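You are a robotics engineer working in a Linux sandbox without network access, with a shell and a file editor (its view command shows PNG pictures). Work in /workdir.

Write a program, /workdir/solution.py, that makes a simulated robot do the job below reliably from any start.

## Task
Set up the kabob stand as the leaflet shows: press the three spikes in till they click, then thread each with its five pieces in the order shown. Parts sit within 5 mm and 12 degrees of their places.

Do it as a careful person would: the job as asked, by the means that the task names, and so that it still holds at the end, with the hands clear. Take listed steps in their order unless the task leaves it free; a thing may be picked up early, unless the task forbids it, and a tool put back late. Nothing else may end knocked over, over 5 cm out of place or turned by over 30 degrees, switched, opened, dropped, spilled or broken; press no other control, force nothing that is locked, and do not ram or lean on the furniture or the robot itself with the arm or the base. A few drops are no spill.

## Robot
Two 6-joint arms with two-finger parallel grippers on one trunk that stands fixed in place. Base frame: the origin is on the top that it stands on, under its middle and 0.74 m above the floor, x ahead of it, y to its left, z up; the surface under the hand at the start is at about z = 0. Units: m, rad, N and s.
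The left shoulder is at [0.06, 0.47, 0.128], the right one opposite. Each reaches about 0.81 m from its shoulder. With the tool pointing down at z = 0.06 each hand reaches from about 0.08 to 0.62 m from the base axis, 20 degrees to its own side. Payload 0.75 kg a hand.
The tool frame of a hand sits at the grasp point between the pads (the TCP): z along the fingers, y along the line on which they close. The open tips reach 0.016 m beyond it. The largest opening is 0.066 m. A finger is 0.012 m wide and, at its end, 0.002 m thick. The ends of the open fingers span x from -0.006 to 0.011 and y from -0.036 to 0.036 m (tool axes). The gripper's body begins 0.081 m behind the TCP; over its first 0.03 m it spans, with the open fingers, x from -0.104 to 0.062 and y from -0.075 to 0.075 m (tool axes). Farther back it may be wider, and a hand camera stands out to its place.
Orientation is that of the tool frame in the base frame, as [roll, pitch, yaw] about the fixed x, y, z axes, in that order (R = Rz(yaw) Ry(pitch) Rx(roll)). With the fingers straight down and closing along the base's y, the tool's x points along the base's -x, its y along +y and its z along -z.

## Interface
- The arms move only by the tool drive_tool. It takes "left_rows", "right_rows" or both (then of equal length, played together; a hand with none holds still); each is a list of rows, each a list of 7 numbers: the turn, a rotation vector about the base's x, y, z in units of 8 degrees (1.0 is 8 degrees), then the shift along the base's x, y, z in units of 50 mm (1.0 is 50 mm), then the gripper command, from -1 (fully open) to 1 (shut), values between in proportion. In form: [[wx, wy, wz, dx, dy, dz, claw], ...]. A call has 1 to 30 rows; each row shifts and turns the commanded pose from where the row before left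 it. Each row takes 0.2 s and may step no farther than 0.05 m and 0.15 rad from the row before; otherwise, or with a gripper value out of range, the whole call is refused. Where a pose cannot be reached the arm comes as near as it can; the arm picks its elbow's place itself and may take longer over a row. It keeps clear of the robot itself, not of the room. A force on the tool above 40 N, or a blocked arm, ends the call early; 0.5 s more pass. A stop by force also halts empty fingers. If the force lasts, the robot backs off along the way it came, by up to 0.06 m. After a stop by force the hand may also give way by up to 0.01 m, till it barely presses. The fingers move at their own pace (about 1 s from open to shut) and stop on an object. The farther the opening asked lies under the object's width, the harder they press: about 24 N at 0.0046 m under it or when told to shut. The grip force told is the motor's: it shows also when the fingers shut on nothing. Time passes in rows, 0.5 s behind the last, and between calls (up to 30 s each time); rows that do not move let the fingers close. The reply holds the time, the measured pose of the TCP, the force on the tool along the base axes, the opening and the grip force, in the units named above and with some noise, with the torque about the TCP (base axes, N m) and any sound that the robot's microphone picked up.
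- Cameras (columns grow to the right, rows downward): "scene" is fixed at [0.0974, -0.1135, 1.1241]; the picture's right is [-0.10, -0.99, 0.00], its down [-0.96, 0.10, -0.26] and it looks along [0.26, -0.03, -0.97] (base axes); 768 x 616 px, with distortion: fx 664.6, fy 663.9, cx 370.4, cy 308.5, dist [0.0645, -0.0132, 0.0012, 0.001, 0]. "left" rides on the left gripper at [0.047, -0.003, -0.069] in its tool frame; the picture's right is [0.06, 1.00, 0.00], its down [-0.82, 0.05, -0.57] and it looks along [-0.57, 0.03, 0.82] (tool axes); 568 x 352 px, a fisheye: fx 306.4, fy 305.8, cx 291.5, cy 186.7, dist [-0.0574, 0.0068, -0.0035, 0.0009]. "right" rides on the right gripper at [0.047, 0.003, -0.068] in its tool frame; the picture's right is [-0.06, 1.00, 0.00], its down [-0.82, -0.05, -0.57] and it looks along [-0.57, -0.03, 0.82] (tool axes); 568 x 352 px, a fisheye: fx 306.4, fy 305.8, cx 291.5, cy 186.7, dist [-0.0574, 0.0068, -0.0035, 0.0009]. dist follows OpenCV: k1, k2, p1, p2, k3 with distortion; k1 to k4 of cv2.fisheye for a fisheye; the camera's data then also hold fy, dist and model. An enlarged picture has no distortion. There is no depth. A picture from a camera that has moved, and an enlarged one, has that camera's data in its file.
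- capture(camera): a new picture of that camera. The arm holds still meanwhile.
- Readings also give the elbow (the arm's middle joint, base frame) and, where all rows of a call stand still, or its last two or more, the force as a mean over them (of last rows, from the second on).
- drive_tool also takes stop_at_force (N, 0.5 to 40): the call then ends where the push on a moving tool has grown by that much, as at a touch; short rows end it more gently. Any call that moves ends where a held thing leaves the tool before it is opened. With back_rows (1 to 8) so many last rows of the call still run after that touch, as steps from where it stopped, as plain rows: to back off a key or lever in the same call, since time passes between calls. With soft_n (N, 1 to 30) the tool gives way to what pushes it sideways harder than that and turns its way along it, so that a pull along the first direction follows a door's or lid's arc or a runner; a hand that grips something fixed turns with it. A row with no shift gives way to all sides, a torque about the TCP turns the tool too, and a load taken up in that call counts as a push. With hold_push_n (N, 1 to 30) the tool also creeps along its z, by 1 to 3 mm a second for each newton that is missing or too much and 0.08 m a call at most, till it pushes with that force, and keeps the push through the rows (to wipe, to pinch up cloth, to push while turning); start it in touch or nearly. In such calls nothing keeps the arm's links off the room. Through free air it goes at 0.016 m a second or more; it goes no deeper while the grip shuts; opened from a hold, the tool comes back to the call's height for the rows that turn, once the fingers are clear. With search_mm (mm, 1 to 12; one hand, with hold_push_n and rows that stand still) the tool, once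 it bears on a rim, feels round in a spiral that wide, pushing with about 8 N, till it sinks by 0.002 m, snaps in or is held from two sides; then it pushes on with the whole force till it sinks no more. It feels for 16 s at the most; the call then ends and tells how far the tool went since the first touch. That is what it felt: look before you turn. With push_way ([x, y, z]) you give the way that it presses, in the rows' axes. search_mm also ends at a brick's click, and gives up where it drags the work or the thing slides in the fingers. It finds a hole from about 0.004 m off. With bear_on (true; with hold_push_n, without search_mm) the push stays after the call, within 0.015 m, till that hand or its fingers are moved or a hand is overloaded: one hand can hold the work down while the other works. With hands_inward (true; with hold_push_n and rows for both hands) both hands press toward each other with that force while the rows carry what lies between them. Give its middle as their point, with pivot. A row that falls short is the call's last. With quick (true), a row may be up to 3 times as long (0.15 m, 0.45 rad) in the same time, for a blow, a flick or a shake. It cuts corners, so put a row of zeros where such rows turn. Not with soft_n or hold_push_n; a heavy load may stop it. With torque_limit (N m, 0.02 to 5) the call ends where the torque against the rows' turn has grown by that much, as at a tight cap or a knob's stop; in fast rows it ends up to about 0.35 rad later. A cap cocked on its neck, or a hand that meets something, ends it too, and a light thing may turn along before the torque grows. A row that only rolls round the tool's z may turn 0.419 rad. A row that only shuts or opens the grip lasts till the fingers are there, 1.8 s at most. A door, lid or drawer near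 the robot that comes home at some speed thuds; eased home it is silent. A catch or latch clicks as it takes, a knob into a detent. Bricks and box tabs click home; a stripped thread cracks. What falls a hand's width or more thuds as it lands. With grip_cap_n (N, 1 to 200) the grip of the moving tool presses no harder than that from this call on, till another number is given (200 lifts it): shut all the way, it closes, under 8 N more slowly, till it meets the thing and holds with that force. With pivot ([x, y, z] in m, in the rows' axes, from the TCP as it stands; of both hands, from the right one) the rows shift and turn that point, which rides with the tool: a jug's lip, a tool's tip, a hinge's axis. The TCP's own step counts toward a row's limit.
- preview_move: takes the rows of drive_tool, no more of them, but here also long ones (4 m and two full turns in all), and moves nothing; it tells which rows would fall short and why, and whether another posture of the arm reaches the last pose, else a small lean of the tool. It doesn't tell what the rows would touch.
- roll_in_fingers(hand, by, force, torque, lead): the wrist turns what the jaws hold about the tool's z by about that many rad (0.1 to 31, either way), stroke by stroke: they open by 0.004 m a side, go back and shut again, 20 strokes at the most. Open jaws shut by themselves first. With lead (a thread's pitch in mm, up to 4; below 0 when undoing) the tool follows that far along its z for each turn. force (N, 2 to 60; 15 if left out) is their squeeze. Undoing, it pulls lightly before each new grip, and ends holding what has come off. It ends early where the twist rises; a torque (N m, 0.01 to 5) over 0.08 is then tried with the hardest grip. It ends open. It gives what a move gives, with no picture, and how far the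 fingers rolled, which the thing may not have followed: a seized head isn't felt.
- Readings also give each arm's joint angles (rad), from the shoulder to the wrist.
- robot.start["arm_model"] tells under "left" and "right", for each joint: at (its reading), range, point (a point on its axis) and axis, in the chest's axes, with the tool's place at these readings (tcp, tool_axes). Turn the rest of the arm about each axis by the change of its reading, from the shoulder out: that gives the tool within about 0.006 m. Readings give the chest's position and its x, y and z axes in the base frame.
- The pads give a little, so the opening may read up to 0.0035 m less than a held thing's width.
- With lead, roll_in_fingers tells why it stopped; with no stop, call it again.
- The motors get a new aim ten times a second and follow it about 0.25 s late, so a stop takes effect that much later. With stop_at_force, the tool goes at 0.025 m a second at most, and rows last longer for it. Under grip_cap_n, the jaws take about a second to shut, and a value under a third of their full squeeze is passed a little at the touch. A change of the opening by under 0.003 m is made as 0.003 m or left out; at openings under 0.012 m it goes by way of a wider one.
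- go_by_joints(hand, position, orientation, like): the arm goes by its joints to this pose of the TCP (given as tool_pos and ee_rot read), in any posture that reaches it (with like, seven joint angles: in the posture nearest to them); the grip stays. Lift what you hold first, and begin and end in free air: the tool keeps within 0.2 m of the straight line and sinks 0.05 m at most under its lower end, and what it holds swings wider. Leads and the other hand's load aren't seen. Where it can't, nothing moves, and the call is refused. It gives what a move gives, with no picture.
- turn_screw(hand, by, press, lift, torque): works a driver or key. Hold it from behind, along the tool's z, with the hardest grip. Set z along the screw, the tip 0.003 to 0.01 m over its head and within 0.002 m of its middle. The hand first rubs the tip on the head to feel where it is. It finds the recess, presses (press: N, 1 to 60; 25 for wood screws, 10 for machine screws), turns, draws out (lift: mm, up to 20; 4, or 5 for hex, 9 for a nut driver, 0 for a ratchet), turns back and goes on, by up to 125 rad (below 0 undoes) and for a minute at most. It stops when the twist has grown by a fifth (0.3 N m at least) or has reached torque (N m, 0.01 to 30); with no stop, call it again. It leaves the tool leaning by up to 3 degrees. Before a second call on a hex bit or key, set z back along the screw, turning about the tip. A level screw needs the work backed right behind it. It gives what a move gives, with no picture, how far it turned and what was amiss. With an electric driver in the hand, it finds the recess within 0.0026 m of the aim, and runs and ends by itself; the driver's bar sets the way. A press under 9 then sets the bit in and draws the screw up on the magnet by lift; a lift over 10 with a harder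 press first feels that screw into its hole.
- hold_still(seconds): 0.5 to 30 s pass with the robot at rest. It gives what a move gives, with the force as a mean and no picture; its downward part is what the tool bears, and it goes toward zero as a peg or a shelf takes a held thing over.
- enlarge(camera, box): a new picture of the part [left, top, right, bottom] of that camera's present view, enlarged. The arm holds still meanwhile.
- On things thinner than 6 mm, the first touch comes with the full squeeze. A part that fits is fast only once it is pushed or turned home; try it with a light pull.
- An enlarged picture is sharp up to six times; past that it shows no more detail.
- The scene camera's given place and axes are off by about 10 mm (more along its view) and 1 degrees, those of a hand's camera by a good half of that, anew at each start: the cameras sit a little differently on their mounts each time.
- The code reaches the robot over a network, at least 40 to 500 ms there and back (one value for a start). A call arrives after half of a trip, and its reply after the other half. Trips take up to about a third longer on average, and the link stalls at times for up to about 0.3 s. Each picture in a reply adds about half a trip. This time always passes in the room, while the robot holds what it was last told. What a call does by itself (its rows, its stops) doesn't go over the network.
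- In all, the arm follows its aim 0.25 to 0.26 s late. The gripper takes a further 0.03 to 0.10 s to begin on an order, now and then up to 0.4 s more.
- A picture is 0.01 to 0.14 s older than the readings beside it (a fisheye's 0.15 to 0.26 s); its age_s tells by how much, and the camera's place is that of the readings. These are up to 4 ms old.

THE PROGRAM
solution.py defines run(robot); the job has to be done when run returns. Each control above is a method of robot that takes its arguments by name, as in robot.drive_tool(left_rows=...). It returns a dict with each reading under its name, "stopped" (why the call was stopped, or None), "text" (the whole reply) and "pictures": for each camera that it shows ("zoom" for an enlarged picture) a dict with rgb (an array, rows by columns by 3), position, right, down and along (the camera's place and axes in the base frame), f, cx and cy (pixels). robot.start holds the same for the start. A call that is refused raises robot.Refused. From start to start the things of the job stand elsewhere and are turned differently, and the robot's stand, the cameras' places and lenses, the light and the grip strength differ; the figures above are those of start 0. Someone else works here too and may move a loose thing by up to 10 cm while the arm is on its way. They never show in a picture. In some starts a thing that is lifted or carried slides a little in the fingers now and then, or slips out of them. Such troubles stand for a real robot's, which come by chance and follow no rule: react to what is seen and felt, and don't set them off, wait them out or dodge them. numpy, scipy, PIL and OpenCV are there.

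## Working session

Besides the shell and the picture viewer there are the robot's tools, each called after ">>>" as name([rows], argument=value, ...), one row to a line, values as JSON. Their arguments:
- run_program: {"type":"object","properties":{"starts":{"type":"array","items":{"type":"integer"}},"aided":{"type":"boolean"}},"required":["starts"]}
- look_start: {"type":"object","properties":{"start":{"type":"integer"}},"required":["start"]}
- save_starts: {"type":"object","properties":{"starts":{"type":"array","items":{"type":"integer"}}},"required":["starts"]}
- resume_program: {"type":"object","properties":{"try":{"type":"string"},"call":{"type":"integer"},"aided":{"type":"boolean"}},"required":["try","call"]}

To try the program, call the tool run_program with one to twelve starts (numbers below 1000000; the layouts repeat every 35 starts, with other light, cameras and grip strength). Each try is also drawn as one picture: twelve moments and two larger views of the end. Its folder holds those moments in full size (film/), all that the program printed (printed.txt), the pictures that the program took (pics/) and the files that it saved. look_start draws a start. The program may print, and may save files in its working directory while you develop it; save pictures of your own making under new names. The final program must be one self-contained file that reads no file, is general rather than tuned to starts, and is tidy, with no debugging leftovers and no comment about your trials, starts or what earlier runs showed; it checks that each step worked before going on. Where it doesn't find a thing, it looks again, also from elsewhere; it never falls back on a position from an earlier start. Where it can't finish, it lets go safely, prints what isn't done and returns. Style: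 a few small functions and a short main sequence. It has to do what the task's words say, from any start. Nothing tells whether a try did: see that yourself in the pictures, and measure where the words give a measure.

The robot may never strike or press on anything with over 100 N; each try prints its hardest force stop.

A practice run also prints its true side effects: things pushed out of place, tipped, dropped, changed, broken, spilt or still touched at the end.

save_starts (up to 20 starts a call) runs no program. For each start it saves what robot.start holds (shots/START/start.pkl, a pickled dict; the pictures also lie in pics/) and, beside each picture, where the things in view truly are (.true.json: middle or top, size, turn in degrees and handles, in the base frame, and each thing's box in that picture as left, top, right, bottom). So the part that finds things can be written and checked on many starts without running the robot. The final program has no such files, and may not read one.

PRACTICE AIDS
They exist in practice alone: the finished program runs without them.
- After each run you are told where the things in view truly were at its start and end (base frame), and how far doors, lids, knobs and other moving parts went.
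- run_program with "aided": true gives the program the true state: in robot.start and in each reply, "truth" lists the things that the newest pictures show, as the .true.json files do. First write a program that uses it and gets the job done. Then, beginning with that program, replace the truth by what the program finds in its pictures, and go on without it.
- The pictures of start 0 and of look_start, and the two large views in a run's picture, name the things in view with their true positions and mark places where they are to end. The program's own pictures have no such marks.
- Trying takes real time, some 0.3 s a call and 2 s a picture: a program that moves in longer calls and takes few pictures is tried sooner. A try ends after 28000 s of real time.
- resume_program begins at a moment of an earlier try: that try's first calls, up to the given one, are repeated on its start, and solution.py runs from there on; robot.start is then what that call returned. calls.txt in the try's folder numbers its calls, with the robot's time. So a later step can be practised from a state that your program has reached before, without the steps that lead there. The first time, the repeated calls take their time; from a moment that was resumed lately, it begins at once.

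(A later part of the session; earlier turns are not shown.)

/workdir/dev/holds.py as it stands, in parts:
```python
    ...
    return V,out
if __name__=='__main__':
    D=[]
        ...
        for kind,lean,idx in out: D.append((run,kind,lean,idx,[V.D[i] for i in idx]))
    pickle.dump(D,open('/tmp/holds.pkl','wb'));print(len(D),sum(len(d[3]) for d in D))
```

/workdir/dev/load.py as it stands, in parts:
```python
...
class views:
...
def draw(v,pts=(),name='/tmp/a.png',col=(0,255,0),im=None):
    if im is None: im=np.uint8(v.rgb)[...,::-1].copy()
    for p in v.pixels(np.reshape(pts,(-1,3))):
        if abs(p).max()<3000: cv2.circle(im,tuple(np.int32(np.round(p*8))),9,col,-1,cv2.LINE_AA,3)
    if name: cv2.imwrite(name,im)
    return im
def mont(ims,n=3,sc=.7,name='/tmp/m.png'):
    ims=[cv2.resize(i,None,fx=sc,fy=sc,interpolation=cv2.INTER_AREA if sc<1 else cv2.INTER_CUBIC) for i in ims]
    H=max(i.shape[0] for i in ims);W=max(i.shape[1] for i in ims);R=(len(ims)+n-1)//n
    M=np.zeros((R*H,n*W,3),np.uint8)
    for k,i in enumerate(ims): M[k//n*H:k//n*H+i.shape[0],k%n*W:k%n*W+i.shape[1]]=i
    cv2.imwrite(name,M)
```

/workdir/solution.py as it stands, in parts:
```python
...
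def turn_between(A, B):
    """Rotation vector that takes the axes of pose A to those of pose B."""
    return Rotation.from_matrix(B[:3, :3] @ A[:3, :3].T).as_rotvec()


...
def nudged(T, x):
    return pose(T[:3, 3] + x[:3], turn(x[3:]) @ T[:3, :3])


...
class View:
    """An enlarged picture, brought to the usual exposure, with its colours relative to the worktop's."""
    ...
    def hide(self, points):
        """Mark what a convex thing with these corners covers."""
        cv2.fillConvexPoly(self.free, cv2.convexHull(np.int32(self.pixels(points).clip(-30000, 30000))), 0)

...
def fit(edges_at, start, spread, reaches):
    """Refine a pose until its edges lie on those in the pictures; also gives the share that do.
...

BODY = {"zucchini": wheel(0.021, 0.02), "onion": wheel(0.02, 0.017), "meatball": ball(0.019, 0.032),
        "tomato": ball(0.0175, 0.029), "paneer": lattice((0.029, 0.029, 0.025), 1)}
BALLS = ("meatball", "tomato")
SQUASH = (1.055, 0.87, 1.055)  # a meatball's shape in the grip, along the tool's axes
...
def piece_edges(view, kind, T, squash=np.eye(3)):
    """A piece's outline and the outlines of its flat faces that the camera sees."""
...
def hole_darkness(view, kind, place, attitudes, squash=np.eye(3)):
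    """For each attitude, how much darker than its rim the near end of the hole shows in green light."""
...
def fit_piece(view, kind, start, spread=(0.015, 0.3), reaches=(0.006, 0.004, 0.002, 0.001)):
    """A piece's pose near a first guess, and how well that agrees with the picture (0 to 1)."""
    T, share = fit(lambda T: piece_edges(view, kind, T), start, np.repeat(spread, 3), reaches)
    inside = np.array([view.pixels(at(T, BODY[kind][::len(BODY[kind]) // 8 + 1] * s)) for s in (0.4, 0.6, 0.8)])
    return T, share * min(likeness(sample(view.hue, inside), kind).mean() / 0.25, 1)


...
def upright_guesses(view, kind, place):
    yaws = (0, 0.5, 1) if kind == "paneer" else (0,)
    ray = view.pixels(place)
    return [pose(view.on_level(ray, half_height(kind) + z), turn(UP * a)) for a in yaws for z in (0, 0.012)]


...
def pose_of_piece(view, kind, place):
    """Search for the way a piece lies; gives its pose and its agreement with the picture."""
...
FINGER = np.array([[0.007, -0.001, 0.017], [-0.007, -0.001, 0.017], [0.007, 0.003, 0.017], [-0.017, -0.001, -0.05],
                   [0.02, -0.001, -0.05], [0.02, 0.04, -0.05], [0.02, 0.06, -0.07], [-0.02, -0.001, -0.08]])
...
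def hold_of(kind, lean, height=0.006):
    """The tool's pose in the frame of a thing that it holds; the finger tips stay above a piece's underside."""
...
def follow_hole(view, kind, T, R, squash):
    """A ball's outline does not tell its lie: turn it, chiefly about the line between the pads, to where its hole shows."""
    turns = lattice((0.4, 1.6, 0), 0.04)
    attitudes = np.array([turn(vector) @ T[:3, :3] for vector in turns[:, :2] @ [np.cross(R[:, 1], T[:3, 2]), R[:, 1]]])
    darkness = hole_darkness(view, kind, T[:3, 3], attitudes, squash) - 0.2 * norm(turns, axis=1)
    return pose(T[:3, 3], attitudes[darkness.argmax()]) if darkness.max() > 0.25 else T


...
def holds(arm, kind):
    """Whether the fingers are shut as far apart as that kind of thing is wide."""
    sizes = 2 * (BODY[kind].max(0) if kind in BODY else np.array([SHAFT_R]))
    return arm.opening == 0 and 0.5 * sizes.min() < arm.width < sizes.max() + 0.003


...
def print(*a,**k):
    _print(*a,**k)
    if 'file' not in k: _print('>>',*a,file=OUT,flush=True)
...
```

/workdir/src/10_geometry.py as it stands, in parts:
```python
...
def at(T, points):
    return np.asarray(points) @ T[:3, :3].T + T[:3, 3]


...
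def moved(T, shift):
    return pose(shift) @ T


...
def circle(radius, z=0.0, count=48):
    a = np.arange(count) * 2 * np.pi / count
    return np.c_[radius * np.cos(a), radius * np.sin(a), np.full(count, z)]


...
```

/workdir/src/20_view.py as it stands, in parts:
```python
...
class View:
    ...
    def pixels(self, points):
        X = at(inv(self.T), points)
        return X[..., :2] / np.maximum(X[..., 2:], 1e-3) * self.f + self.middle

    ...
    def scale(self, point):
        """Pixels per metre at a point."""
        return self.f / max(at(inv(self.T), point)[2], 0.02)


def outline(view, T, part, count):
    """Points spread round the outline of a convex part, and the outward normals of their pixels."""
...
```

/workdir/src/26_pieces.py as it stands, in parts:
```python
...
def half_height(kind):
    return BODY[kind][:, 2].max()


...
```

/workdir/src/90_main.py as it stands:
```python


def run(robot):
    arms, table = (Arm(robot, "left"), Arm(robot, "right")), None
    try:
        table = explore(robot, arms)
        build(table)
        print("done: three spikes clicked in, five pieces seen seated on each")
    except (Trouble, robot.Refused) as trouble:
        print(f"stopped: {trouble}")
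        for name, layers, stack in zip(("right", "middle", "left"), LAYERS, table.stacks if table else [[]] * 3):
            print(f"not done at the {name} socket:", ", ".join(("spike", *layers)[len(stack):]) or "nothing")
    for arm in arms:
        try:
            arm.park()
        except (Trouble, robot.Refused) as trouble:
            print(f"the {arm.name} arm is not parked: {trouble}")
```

View /tmp/m.png

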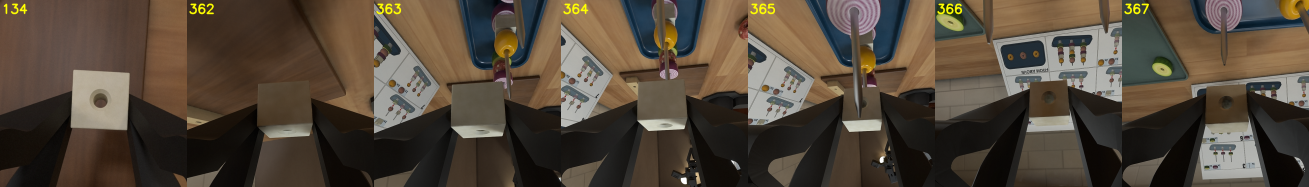

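```bash
cd /workdir && cat > dev/held1.py <<'P'
import sys;sys.path.insert(0,'dev')
from load import *
import solution as S
from solution import *
from multiprocessing import Pool
np.set_printoptions(suppress=True,precision=1,linewidth=200)
D=pickle.load(open('/tmp/holds.pkl','rb'))
def mk(d,mask=False):
    T=inv(d['tool'])@d['T']
    v=View(dict(rgb=cv2.imdecode(d['png'],1),f=d['f'],cx=d['cx'],cy=d['cy'],position=T[:3,3],right=T[:3,0],down=T[:3,1],along=T[:3,2]),d['wood'])
    if mask:
        for side in (1,-1): v.hide((FINGER+[0,d['width']/2,0])*[1,side,1])
    return v
def held(v,kind,H,first):
    ball=kind in BALLS;sq=np.diag(SQUASH if kind=='meatball' else [1,1,1]);found=[]
    spread=[.004,.002,.004,.01,.01,.01] if ball else [.004,.002,.004,.02,.12,.02]
    for x,z,p in sorted(product((0,-.007,.007),(0,-.007,.007),(0,-.35,.35)[:3-2*ball]),key=np.count_nonzero):
        found.append(fit(lambda T:piece_edges(v,kind,T,sq),nudged(H,np.r_[x,0,z,0,p,0]),spread,(.004,.002,.001)))
        if found[0][1]>.9: break
    P,a=max(found,key=lambda f:f[1]-.3*norm(turn_between(H,f[0]))-20*norm((H-f[0])[:3,3]))
    if ball: P=follow_hole(v,kind,P,np.eye(3),sq)
    return P,a
def job(d):
    run,kind,lean,idx,ds=d;H=H0=inv(hold_of(kind,lean));s=f'{run[9:]} {kind[:3]} {idx[0]}:'
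    for k,x in enumerate(ds[:4]):
        P,a=held(mk(x),kind,H,k==0);e=(P-H)[:3,3]*1000
        s+=f' |{e[0]:.0f},{e[1]:.0f},{e[2]:.0f} {np.degrees(turn_between(H,P))[1]:.0f}° {a*100:.0f}';H=P
    return s
if __name__=='__main__':
    for s in Pool(2).map(job,sorted(D,key=lambda d:d[1])): print(s.replace('-0,','0,').replace('-0 ','0 ').replace('-0°','0°'))
P
time OMP_NUM_THREADS=1 python3 dev/held1.py
```

```text
5 mea 122: |-2,-2,-2 0° 68 |-2,1,2 0° 68 |-1,0,2 0° 73 |0,0,0 -18° 85
5 mea 330: |-2,1,-1 0° 82 |0,0,0 0° 88 |0,0,-1 0° 88 |0,0,0 -9° 90
18 mea 96: |-2,1,0 -7° 70 |1,0,0 5° 73 |-1,0,2 0° 72 |1,0,-2 -9° 71
18 mea 112: |-2,1,-1 -9° 69 |0,0,1 7° 58 |0,-1,-4 -9° 59 |0,0,2 -9° 70
18 mea 183: |-4,1,-1 -7° 74 |-1,0,2 5° 61 |-2,0,3 0° 67 |-4,-1,-6 -32° 69
21 mea 92: |-2,1,0 0° 80 |0,0,0 -2° 79 |0,0,0 0° 80 |0,0,-1 -5° 80
21 mea 108: |-3,0,2 -2° 86 |1,0,0 0° 92 |0,0,0 0° 85 |0,0,-2 -16° 93
5 oni 71: |-1,-1,1 0° 100 |0,1,0 1° 92 |0,0,0 0° 95 |0,0,0 -1° 95
5 oni 338: |-2,-1,0 1° 99 |0,0,0 0° 95 |0,0,0 0° 99 |1,0,0 -1° 95
5 oni 354: |-2,1,-1 -1° 97 |0,0,1 0° 93 |0,0,0 0° 92 |-2,0,0 -5° 96
18 oni 73: |-1,-2,0 0° 99 |0,1,-1 0° 98 |1,0,1 0° 95 |0,0,1 0° 98
18 oni 123: |4,-3,9 0° 100 |0,1,1 0° 90 |0,0,-1 0° 98
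18 oni 139: |0,-2,-1 0° 98 |0,0,0 0° 96 |0,0,0 0° 94 |1,0,0 5° 96
21 oni 73: |-2,0,0 -1° 100 |1,1,1 0° 93 |1,0,1 0° 92 |-1,0,1 -4° 98
21 oni 116: |-3,0,-2 -1° 99 |1,0,1 0° 99 |0,0,0 0° 99 |0,0,0 0° 98
21 oni 194: |-1,0,-2 0° 98 |0,0,1 1° 93 |0,0,-1 -1° 92 |-2,0,0 -11° 90
5 pan 148: |-1,-3,0 -2° 99 |0,2,1 1° 90 |1,0,0 0° 99 |0,0,0 0° 88
5 pan 362: |1,-2,-2 -1° 97 |1,-1,0 0° 96 |0,0,0 -1° 91 |-6,0,0 -5° 77
5 pan 400: |0,-1,-1 -1° 91 |1,-1,0 -1° 92 |0,0,0 0° 92 |0,0,0 0° 94
5 pan 416: |-2,2,1 -1° 97 |-2,-1,-2 -1° 94 |2,1,1 1° 98 |-10,0,-2 -11° 76
18 pan 104: |1,2,3 -3° 99 |0,-2,0 0° 90 |0,0,-1 0° 86 |-1,0,1 -1° 89
18 pan 147: |-1,1,-1 0° 83 |0,1,-2 -1° 97 |1,0,1 0° 96 |0,0,-1 0° 97
18 pan 163: |-2,1,-1 -1° 87 |-1,1,0 0° 97 |0,0,0 0° 97 |0,0,-1 0° 100
21 pan 100: |0,0,1 0° 99 |1,0,-1 0° 94 |0,0,0 0° 94 |0,-1,0 -1° 92
21 pan 202: |-2,0,-1 -1° 87 |-1,0,0 1° 99 |0,0,0 0° 96 |-10,0,0 -8° 83
21 pan 221: |-1,-1,-1 1° 92 |2,0,-1 0° 92 |0,0,0 0° 90 |0,0,1 0° 96
5 tom 346: |-3,0,0 0° 93 |0,0,1 5° 92 |0,0,0 0° 93 |0,0,0 -2° 97
5 tom 430: |-1,1,0 0° 100 |-1,-2,0 0° 92 |0,0,-1 0° 95 |0,-1,2 0° 93
5 tom 452: |-1,-3,-2 -2° 98 |-2,1,0 0° 95 |0,0,1 0° 100 |0,0,0 0° 95
18 tom 131: |-3,-1,0 0° 97 |0,0,1 2° 84 |-1,0,0 0° 87 |0,0,0 0° 88
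18 tom 175: |-2,-3,6 -2° 98 |0,1,-1 -2° 97 |0,0,0 0° 95 |0,0,-1 0° 92
18 tom 194: |-3,2,1 2° 81 |1,0,-3 -9° 88 |0,0,0 2° 93 |0,0,1 -2° 85
21 tom 124: |-4,-1,0 0° 92 |-1,1,3 0° 89 |0,0,0 0° 93 |1,0,-2 -7° 88
5 zuc 63: |-1,-2,-1 1° 99 |0,1,0 0° 100 |0,0,1 0° 99 |-1,0,0 -4° 100
5 zuc 79: |-2,-2,0 0° 98 |0,2,1 0° 99 |0,0,1 0° 98 |0,0,0 0° 100
5 zuc 408: |-1,-2,-1 1° 99 |0,0,0 0° 99 |0,0,0 0° 98 |0,0,0 0° 99
18 zuc 65: |-1,-2,-2 0° 99 |0,0,0 0° 100 |0,1,0 0° 100 |0,0,0 0° 98
18 zuc 85: |-1,2,-1 1° 99 |-1,0,1 0° 99 |0,0,0 0° 99
18 zuc 155: |-1,-2,-1 0° 97 |0,0,0 0° 99 |0,0,0 0° 96 |1,0,-2 10° 98
21 zuc 63: |-3,0,0 -7° 99 |1,0,0 0° 100 |0,0,0 0° 99 |0,0,1 -5° 99
21 zuc 84: |-4,0,1 10° 69 |1,0,0 1° 48 |0,0,0 0° 55 |-4,1,-2 1° 62
21 zuc 229: |-2,0,-1 0° 97 |0,0,1 0° 95 |0,0,0 0° 98 |0,-1,0 0° 95
real	0m7.753s
user	0m13.597s
sys	0m0.200s
```

```bash
cd /workdir && cat > dev/held2.py <<'P'
from held1 import *
ims=[]
for run,kind,lean,idx,ds in D:
    if (run[9:],idx[0]) in (('5',122),('18',96),('18',112),('18',183),('21',84),('21',108)):
        H=inv(hold_of(kind,lean))
        for k,x in enumerate(ds[:4]):
            v=mk(x);H,a=held(v,kind,H,0)
            if k in (0,2,3):
                sq=np.diag(SQUASH if kind=='meatball' else [1,1,1])
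                v.rgb=np.clip(v.rgb*1.6,0,255);im=draw(v,at(H,piece_edges(v,kind,H,sq)[0][3]),None)
                im=draw(v,at(H,circle(.0035,half_height(kind)*sq[0,0],12)),None,(255,255,0),im)
                c=np.int32(v.pixels(H[:3,3]));im=cv2.copyMakeBorder(im,200,200,200,200,0);r=int(v.scale(H[:3,3])*.028)
                ims.append(cv2.resize(im[c[1]+200-r:c[1]+200+r,c[0]+200-r:c[0]+200+r],(210,210),interpolation=cv2.INTER_AREA))
mont(ims,6,1)
P
python3 dev/held2.py
```

```text
(no output)
```

View /tmp/m.png

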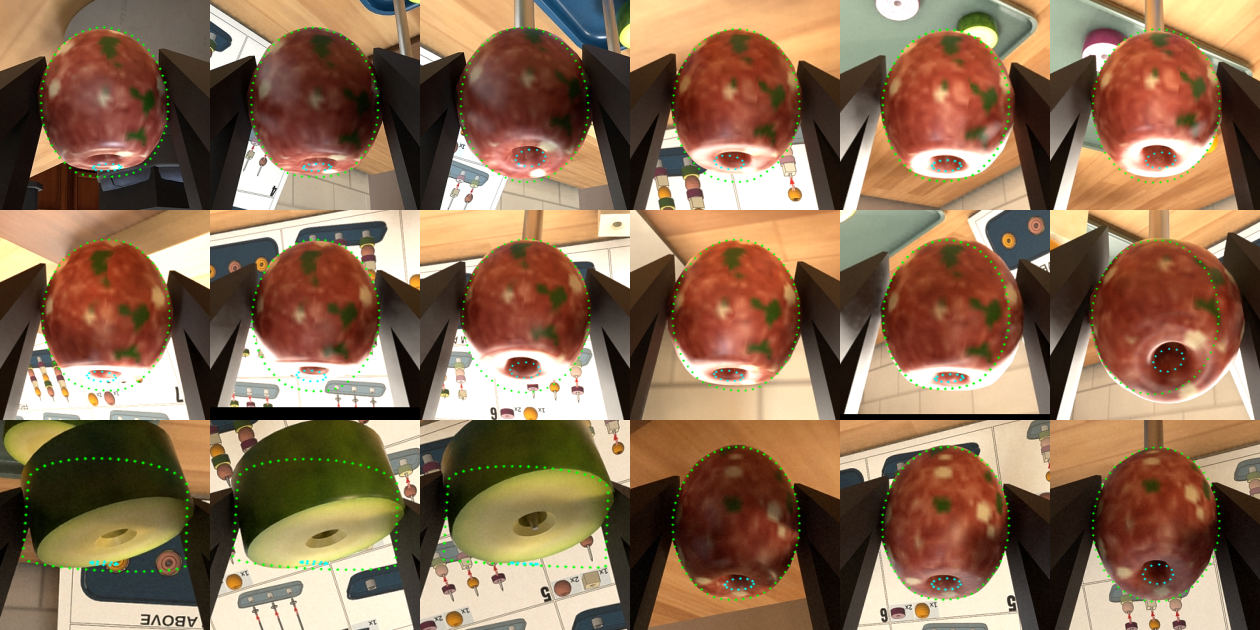

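```bash
cd /workdir && cat > dev/held3.py <<'P'
from held1 import *
import held1
M=[(lean,[mk(x) for x in ds[:3]]) for run,kind,lean,idx,ds in D if kind=='meatball']
def job(p):
    s,h,mode=p;A=[];E=[]
    body=ball(.019,.032)*[1,1,h]
    def edges(v,T):
        o=outline(v,T,body@T[:3,:3].T@np.diag([1,s,1])@T[:3,:3],60)
        return [(v,v.hue[...,0]+v.hue[...,1],.12,*o)] if mode==0 else [(v,v.edgy,.1,*o)]
    for lean,vs in M:
        H=inv(hold_of('meatball',lean))
        for v in vs:
            T,a=max((fit(lambda T:edges(v,T),moved(H,[x,0,z]),[.004,.002,.004,.01,.01,.01],(.004,.002,.001)) for x in (0,-.004) for z in (0,-.004,.004)),key=lambda f:f[1])
            A.append(a);E.append((T-H)[:3,3]*1000)
    E=np.array(E).reshape(-1,3,3)
    return p,round(float(np.mean(A)),3),round(float(np.min(A)),2),E.mean((0,1)),E.std(1).mean(0),E.mean(1).std(0)
for r in Pool(2).map(job,list(product((.82,.86,.9,.94),(.94,1),(0,1)))): print(*r)
P
OMP_NUM_THREADS=1 python3 dev/held3.py
```

```text
(0.82, 0.94, 0) 0.828 0.68 [ 1.   0.3 -5.5] [0.4 0.2 0.6] [0.9 0.7 1.1]
(0.82, 0.94, 1) 0.907 0.72 [ 0.8  0.4 -4.9] [0.5 0.2 0.8] [1.  0.9 1.5]
(0.82, 1, 0) 0.758 0.65 [-0.7  0.3 -3. ] [0.7 0.3 0.9] [1.3 0.8 1.2]
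(0.82, 1, 1) 0.861 0.71 [-0.   0.3 -3.9] [0.8 0.3 0.9] [1.  0.8 0.9]
(0.86, 0.94, 0) 0.827 0.72 [-0.1  0.4 -3.5] [0.4 0.2 1. ] [0.8 0.8 1.4]
(0.86, 0.94, 1) 0.901 0.82 [-0.1  0.5 -3.2] [0.5 0.3 0.8] [0.8 0.9 1.8]
(0.86, 1, 0) 0.827 0.67 [-1.   0.4 -2.1] [0.5 0.2 1.1] [0.9 0.9 1.3]
(0.86, 1, 1) 0.926 0.85 [-0.9  0.4 -2.4] [0.5 0.3 0.9] [0.9 0.9 1.5]
(0.9, 0.94, 0) 0.776 0.66 [-1.4  0.5 -1. ] [0.3 0.2 1.1] [0.9 0.8 2. ]
(0.9, 0.94, 1) 0.866 0.75 [-1.7  0.5 -0.4] [0.6 0.3 1.2] [1.1 0.9 1.7]
(0.9, 1, 0) 0.819 0.72 [-1.9  0.4 -0.7] [0.5 0.2 0.9] [0.9 1.  1.2]
(0.9, 1, 1) 0.909 0.79 [-2.   0.5  0.2] [0.3 0.3 0.6] [0.6 1.  2.7]
(0.94, 0.94, 0) 0.721 0.6 [-2.6  0.6  1.7] [0.3 0.3 0.8] [0.8 0.9 1.9]
(0.94, 0.94, 1) 0.808 0.71 [-2.9  0.4  2.6] [0.6 0.4 1.4] [1.1 1.2 1.7]
(0.94, 1, 0) 0.773 0.63 [-3.2  0.5  1.4] [0.4 0.3 0.9] [1.  1.  1.7]
(0.94, 1, 1) 0.86 0.7 [-3.3  0.5  2.1] [0.4 0.3 1. ] [0.7 1.  2. ]
```

```bash
cd /workdir && sed -n '88,92p' runs/027_start5/log.txt; cat > /tmp/t.py <<'P'
import sys;sys.path.insert(0,'dev')
from load import *
from solution import *
np.set_printoptions(suppress=True,precision=3,linewidth=200)
ims=[]
for run,i,kind,p in (('027_start5',132,'paneer',[.341,.312,.022]),('027_start21',189,'onion',[.178,.135,.008])):
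    v=views(run)[i]
    for st in upright_guesses(v,kind,np.array(p)):
        T,a=fit_piece(v,kind,st);print(T[:3,3],T[:3,2],round(a,2),hole_darkness(v,kind,T[:3,3],T[None,:3,:3]))
    T,a=pose_of_piece(v,kind,np.array(p));print('->',T[:3,3],T[:3,2],a,hole_darkness(v,kind,T[:3,3],T[None,:3,:3]))
    ims.append(draw(v,at(T,np.concatenate([e[3] for e in piece_edges(v,kind,T)])),None)[130:430,130:430])
for run,i in (('027_start21',183),('027_start21',186),('027_start21',202),('027_start18',92),('027_start5',362),('027_start5',132)):
    v=views(run)[i];print(run,i,np.median(norm(v.edgy[::3,3::3]-v.edgy[::3,:-3:3],axis=2)),v.f)
mont(ims,2,1.2)
P
python3 /tmp/t.py
```

```text
PIECE 1 1 paneer left [-30.  11.  -0.] relay 778.2
  pregrasp [0.5 0.1 1. ] 1.0
  grip [-1.7 -1.  -2. ] 0.0281 5.0
  in hand [-0.4  1.3  0.1] [ 0.3 -0.7 -0.4] 0.9 0.0281
  inspect left paneer [0.345 0.313 0.022] [ 1.    0.02 -0.02] 0.85 1
[0.343 0.311 0.017] [0.025 0.083 0.996] 0.81 [0.]
[0.342 0.313 0.024] [0.026 0.005 1.   ] 0.77 [0.]
[0.344 0.311 0.015] [-0.006 -0.043  0.999] 0.74 [0.]
[0.342 0.313 0.024] [0.024 0.005 1.   ] 0.77 [0.]
[0.342 0.316 0.013] [-0.225  0.028  0.974] 0.17 [0.]
[0.338 0.318 0.026] [-0.114 -0.16   0.98 ] 0.24 [0.]
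-> [0.345 0.313 0.022] [ 1.     0.016 -0.016] 0.85317457 [-0.]
[0.178 0.142 0.001] [-0.006 -0.387  0.922] 0.59 [-0.243]
[0.178 0.143 0.014] [ 0.011 -0.21   0.978] 0.53 [-0.149]
-> [ 0.179  0.138 -0.007] [-0.325  0.332  0.886] 0.9484596252441406 [0.525]
027_start21 183 0.045482248 646.3
027_start21 186 0.03785517 678.4
027_start21 202 0.022671513 440.4
027_start18 92 0.0077078976 638.5
027_start5 362 0.01439704 410.4
027_start5 132 0.016691424 1250.1
```

View /tmp/m.png

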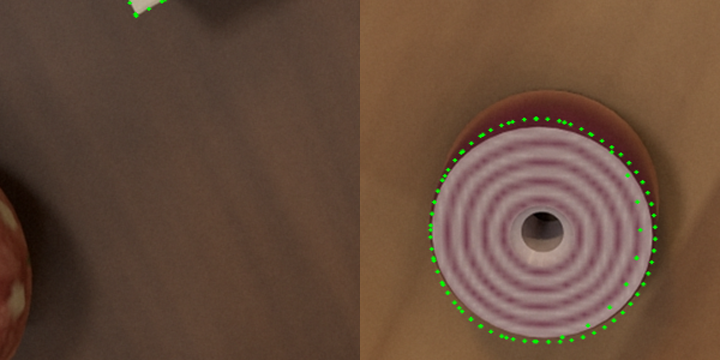

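```bash
cd /workdir && wc -l src/*.py && cat mk.sh build.sh && cat src/10_geometry.py src/20_view.py
```

```text
    2 src/05_dbg.py
   90 src/10_geometry.py
  186 src/20_view.py
   43 src/25_spike.py
  115 src/26_pieces.py
   23 src/27_leaflet.py
  210 src/30_arm.py
   83 src/40_calib.py
  120 src/50_table.py
  169 src/55_plan.py
  238 src/60_steps.py
  127 src/70_job.py
   17 src/90_main.py
 1423 total
#!/bin/bash
# full program with logging
cd /workdir; python3 - <<'P'
s=open('dev/restore.py').read()
a=s.index('def run(robot):');b=s.index('_take=Arm.take')
open('/tmp/dev_all.py','w').write(s[:a]+s[b:]+open('dev/full.py').read()+s[a:b])
P
./build.sh src/90_main.py /tmp/dev_all.py "$@"
#!/bin/bash
# build.sh [extra files]: concatenates src/NN_*.py and extras into solution.py
cd /workdir; cat src/[0-8][0-9]_*.py "$@" > solution.py; python3 -m py_compile solution.py
from collections import namedtuple
from itertools import islice, product

import cv2
import numpy as np
from numpy.linalg import inv, norm
from scipy.optimize import least_squares
from scipy.spatial.transform import Rotation

UP = np.array([0.0, 0.0, 1.0])
SOCKET_Z, SOCKET_R, SOCKET_GAP = 0.026, 0.0108, 0.08
PAN_SIZE, SEATED_Z = (0.26, 0.13, 0.022), 0.029
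COLLAR_R, SHAFT_R, SPIKE_LENGTH, RACK_GAP, RACK_Z = 0.013, 0.003, 0.148, 0.07, 0.036
OPEN, FINGER_END, HAND_LENGTH = 0.066, 0.016, 0.2
LEAFLET_SIZE, LEAFLET_LEAN = (0.43, 0.31), 0.49
LINK, REACH, TRAVEL_X, TRAVEL_Z = 0.303, 0.595, 0.55, 0.245


class Trouble(Exception):
    """A step did not work."""


# ---------------------------------------------------------------- geometry

def unit(v):
    return v / np.maximum(norm(v, axis=-1, keepdims=True), 1e-9)


def wrap(angle, period=2 * np.pi):
    return (angle + period / 2) % period - period / 2


def bearing(v):
    return np.arctan2(v[1], v[0])


def level(angle):
    return np.array([np.cos(angle), np.sin(angle), 0.0])


def pose(p=(0, 0, 0), R=np.eye(3)):
    T = np.eye(4)
    T[:3, :3], T[:3, 3] = R, p
    return T


def turn(vector):
    return cv2.Rodrigues(np.array(vector, float))[0]


def turn_between(A, B):
    """Rotation vector that takes the axes of pose A to those of pose B."""
    return Rotation.from_matrix(B[:3, :3] @ A[:3, :3].T).as_rotvec()


def hinge(point, vector):
    return pose(point - turn(vector) @ point, turn(vector))


def at(T, points):
    return np.asarray(points) @ T[:3, :3].T + T[:3, 3]


def nudged(T, x):
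    return pose(T[:3, 3] + x[:3], turn(x[3:]) @ T[:3, :3])


def moved(T, shift):
    return pose(shift) @ T


def attitude(heading, tilt, roll=0.0):
    """Tool axes with the fingers leaning from straight down toward the heading."""
    return Rotation.from_euler("ZYX", [heading, -tilt, roll]).as_matrix() @ np.diag([-1.0, 1, -1])


def angles_of(T):
    return Rotation.from_matrix(T[:3, :3] @ np.diag([-1.0, 1, -1])).as_euler("ZYX") * [1, -1, 1]


def circle(radius, z=0.0, count=48):
    a = np.arange(count) * 2 * np.pi / count
    return np.c_[radius * np.cos(a), radius * np.sin(a), np.full(count, z)]


def lattice(size, step):
    """Points that fill a box round the origin."""
    return np.array(list(product(*(np.linspace(-s / 2, s / 2, int(np.ceil(s / step)) + 1) for s in size))))


# ---------------------------------------------------------------- pictures

USUAL_WOOD = np.float32([0.33, -0.42, 4.6])


def camera_pose(picture):
    axes = np.c_[picture["right"], picture["down"], picture["along"]]
    return pose(picture["position"], Rotation.from_matrix(axes).as_matrix())


def sample(image, pixels):
    return cv2.remap(image, np.float32(pixels), None, cv2.INTER_LINEAR, borderMode=cv2.BORDER_REPLICATE)


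def colours(rgb):
    """Each pixel as log(R/G), log(B/G) and log brightness."""
    logs = np.log(cv2.GaussianBlur(np.float32(rgb), (0, 0), 0.8) + 6)
    return np.dstack([logs[..., 0] - logs[..., 1], logs[..., 2] - logs[..., 1], logs.mean(2)])


def rgb_of(colour):
    logs = np.float32([colour[0], 0, colour[1]])
    return np.exp(logs - logs.mean() + colour[2]) - 6


def radiance(rgb):
    """Undoes the camera's tone curve."""
    y = (np.clip(rgb, 0, 255) / 255) ** 2.2
    return y / (1 - 0.7 * y)


def wood_colour(rgb):
    """The colour of the worktop in a picture, which tells the light and the camera's cast."""
    pixels, wood = colours(rgb).reshape(-1, 3)[::7], USUAL_WOOD
    for width in (0.25, 0.1, 0.06, 0.06):
        wood = np.median(np.r_[[wood], pixels[norm((pixels - wood) * [1, 1, 0.25], axis=1) < width]], 0)
    return wood


class View:
    """An enlarged picture, brought to the usual exposure, with its colours relative to the worktop's."""

    def __init__(self, picture, wood):
        self.rgb = np.float32(picture["rgb"])
        light = radiance(self.rgb) * radiance(rgb_of(USUAL_WOOD)) / radiance(rgb_of(wood))
        self.hue = colours(255 * (light / (1 + 0.7 * light)) ** (1 / 2.2)) - USUAL_WOOD
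        self.edgy = np.maximum(self.hue, np.float32([-9, -0.7, -9])) * np.float32([1, 1, 0.4])
        self.free = np.pad(np.ones(np.array(self.rgb.shape[:2]) - 6, np.float32), 3)
        self.f, self.middle = picture["f"], np.array([picture["cx"], picture["cy"]])
        self.T = self.told = camera_pose(picture)

    def hide(self, points):
        """Mark what a convex thing with these corners covers."""
        cv2.fillConvexPoly(self.free, cv2.convexHull(np.int32(self.pixels(points).clip(-30000, 30000))), 0)

    def pixels(self, points):
        X = at(inv(self.T), points)
        return X[..., :2] / np.maximum(X[..., 2:], 1e-3) * self.f + self.middle

    def rays(self, pixels):
        d = (np.asarray(pixels) - self.middle) / self.f
        return unit(np.concatenate([d, np.ones_like(d[..., :1])], -1)) @ self.T[:3, :3].T

    def on_level(self, pixels, z):
        d = self.rays(pixels)
        return self.T[:3, 3] + d * (z - self.T[2, 3]) / d[..., 2:]

    def shows(self, points):
        q = self.pixels(points)
        return sample(self.free, q.reshape(-1, q.shape[-2], 2)).reshape(q.shape[:-1]) > 0.99

    def scale(self, point):
        """Pixels per metre at a point."""
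        return self.f / max(at(inv(self.T), point)[2], 0.02)


def outline(view, T, part, count):
    """Points spread round the outline of a convex part, and the outward normals of their pixels."""
    q = view.pixels(at(T, part))
    a = cv2.convexHull(np.float32(q), returnPoints=False)[:, 0]
    b = np.roll(a, -1)
    lengths = norm(q[b] - q[a], axis=1)
    ends = np.cumsum(lengths)
    s = (np.arange(count) + 0.5) / count * ends[-1]
    k = np.searchsorted(ends, s)
    share = ((ends[k] - s) / lengths[k])[:, None]
    return part[a[k]] * share + part[b[k]] * (1 - share), unit(q[b] - q[a])[k] @ [[0, -1], [1, 0]]


def steps(image, pixels, normals, reach):
    """Offset along each normal at which the image falls most, and how much it falls there."""
    t = np.linspace(-1.5, 1.5, 37) * reach
    profile = sample(image, pixels[:, None] + normals[:, None] * t[:, None])
    kernel = np.r_[np.linspace(0.3, 1, 5), 0, -np.linspace(1, 0.3, 5)][None] / 3.25
    fall = cv2.filter2D(profile, -1, kernel, borderType=cv2.BORDER_REPLICATE)
    fall = fall if fall.ndim == 2 else norm(fall, axis=2)
    k = (fall * np.exp(-0.3 * (t / reach) ** 2))[:, 5:-5].argmax(1) + 5
    before, best, after = (fall[np.arange(len(k)), k + d] for d in (-1, 0, 1))
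    between = np.clip((after - before) / np.maximum(2 * (2 * best - before - after), 1e-6), -1, 1)
    return t[k] + between * (t[1] - t[0]), best


def fit(edges_at, start, spread, reaches):
    """Refine a pose until its edges lie on those in the pictures; also gives the share that do.

    edges_at(T) lists (view, image, contrast, model points, normals); spread is the prior's width."""
    x = np.zeros(6)
    for reach in reaches:
        found, seen, clear = [], [], []
        for view, image, contrast, points, normals in edges_at(nudged(start, x)):
            world = at(nudged(start, x), points)
            q, scale = view.pixels(world), view.scale(world.mean(0))
            offset, fall = steps(image, q, normals, max(reach * scale, 3))
            seen += list(view.shows(world))
            clear += list(np.clip(fall / contrast, 0, 1))
            found.append((view, points, normals, q + normals * offset[:, None], scale))
        weight = np.multiply(seen, clear)

        def misses(y):
            T = nudged(start, y)
            return np.concatenate([((v.pixels(at(T, p)) - q) * n).sum(1) / s for v, p, n, q, s in found])

        for width in (reach, reach / 2, reach / 4, reach / 4):
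            miss = misses(x)
            slope = np.array([misses(x + d) - miss for d in np.eye(6) * 1e-4]).T / 1e-4
            w = weight / (1 + (miss / width) ** 2) ** 2 / 0.001 ** 2
            prior = 1 / np.square(spread)
            x -= np.linalg.solve(slope.T * w @ slope + np.diag(prior), slope.T @ (w * miss) + prior * x)
    return nudged(start, x), np.mean(weight * (abs(misses(x)) < 0.0008)) / max(np.mean(seen), 0.6)


def grid(middle, half, cell):
    steps_ = np.arange(-half, half, cell)
    return middle + np.stack(np.meshgrid(steps_, steps_, [0.0], indexing="ij"), -1)[:, :, 0]


def ring_mean(image, inner, outer, cell):
    n = int(outer / cell) + 1
    d = np.hypot(*np.mgrid[-n:n + 1, -n:n + 1]) * cell
    kernel = np.float32((d >= inner) & (d < outer))
    return cv2.filter2D(image, -1, kernel / kernel.sum())


def socket_score(hue, cell):
    redness = np.clip(hue[..., 0] - hue[..., 1] + 0.74, -0.7, 0.1)
    return ring_mean(redness, 0.006, 0.010, cell) - ring_mean(redness, 0.012, 0.017, cell) \
        - 2 * np.maximum(ring_mean(redness, 0.013, 0.028, cell), -0.15) - 0.3


def collar_score(hue, cell):
    rack = np.exp(-(((hue[..., :2] - [-0.13, -0.04]) / [0.08, 0.13]) ** 2).sum(-1) / 2) * (hue[..., 2] > -0.5)
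    grey = np.clip(hue[..., 1] / 0.2, 0, 1) * (abs(hue[..., 0] + hue[..., 1]) < 0.2)
    return np.minimum(ring_mean(np.float32(grey), 0.005, 0.012, cell), ring_mean(np.float32(rack), 0.015, 0.024, cell))


def find_row(views, middle, half, score_of, gap, slack):
    """Three round things in a row across the table, right to left, and how clearly they show."""
    cell = 0.002
    points = grid(middle, half, cell)
    seen = [view.shows(points) for view in views]
    scores = [score_of(sample(view.hue, view.pixels(points)), cell) for view in views]
    score = np.sum(np.multiply(seen, scores), 0) / np.maximum(np.sum(seen, 0), 1)
    n = int(slack / cell)
    loose = cv2.dilate(score, np.ones((2 * n + 1, 2 * n + 1)))
    best = (-9, None)
    for angle in np.radians(np.arange(45, 136, 3)):
        d = np.round(level(angle)[:2] * gap / cell).astype(int)
        three = np.array([loose, np.roll(loose, d, (0, 1)), np.roll(loose, -d, (0, 1))])
        total = (three.min(0) + three.mean(0)) / 2
        k = np.array(np.unravel_index(total.argmax(), total.shape))
        best = max(best, (total.max(), [k - d, k, k + d]), key=lambda b: b[0])
    row = []
    for i, j in best[1]:
        near = (abs(np.indices(score.shape) - np.array([i, j])[:, None, None]) <= n + 1).all(0)
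        row.append(points[np.unravel_index(np.where(near, score, -9).argmax(), score.shape)])
    return np.array(row), best[0]


def fit_socket(view, near):
    rim = circle(SOCKET_R)
    redness = np.clip(view.hue[..., 0] - view.hue[..., 1] + 0.74, -1, 0.1)
    T, share = fit(lambda T: [(view, redness, 0.1, *outline(view, T, rim, 40))], pose(near),
                   [0.01] * 3 + [0.1] * 3, [0.004, 0.002, 0.001])
    return T[:3, 3], share
```

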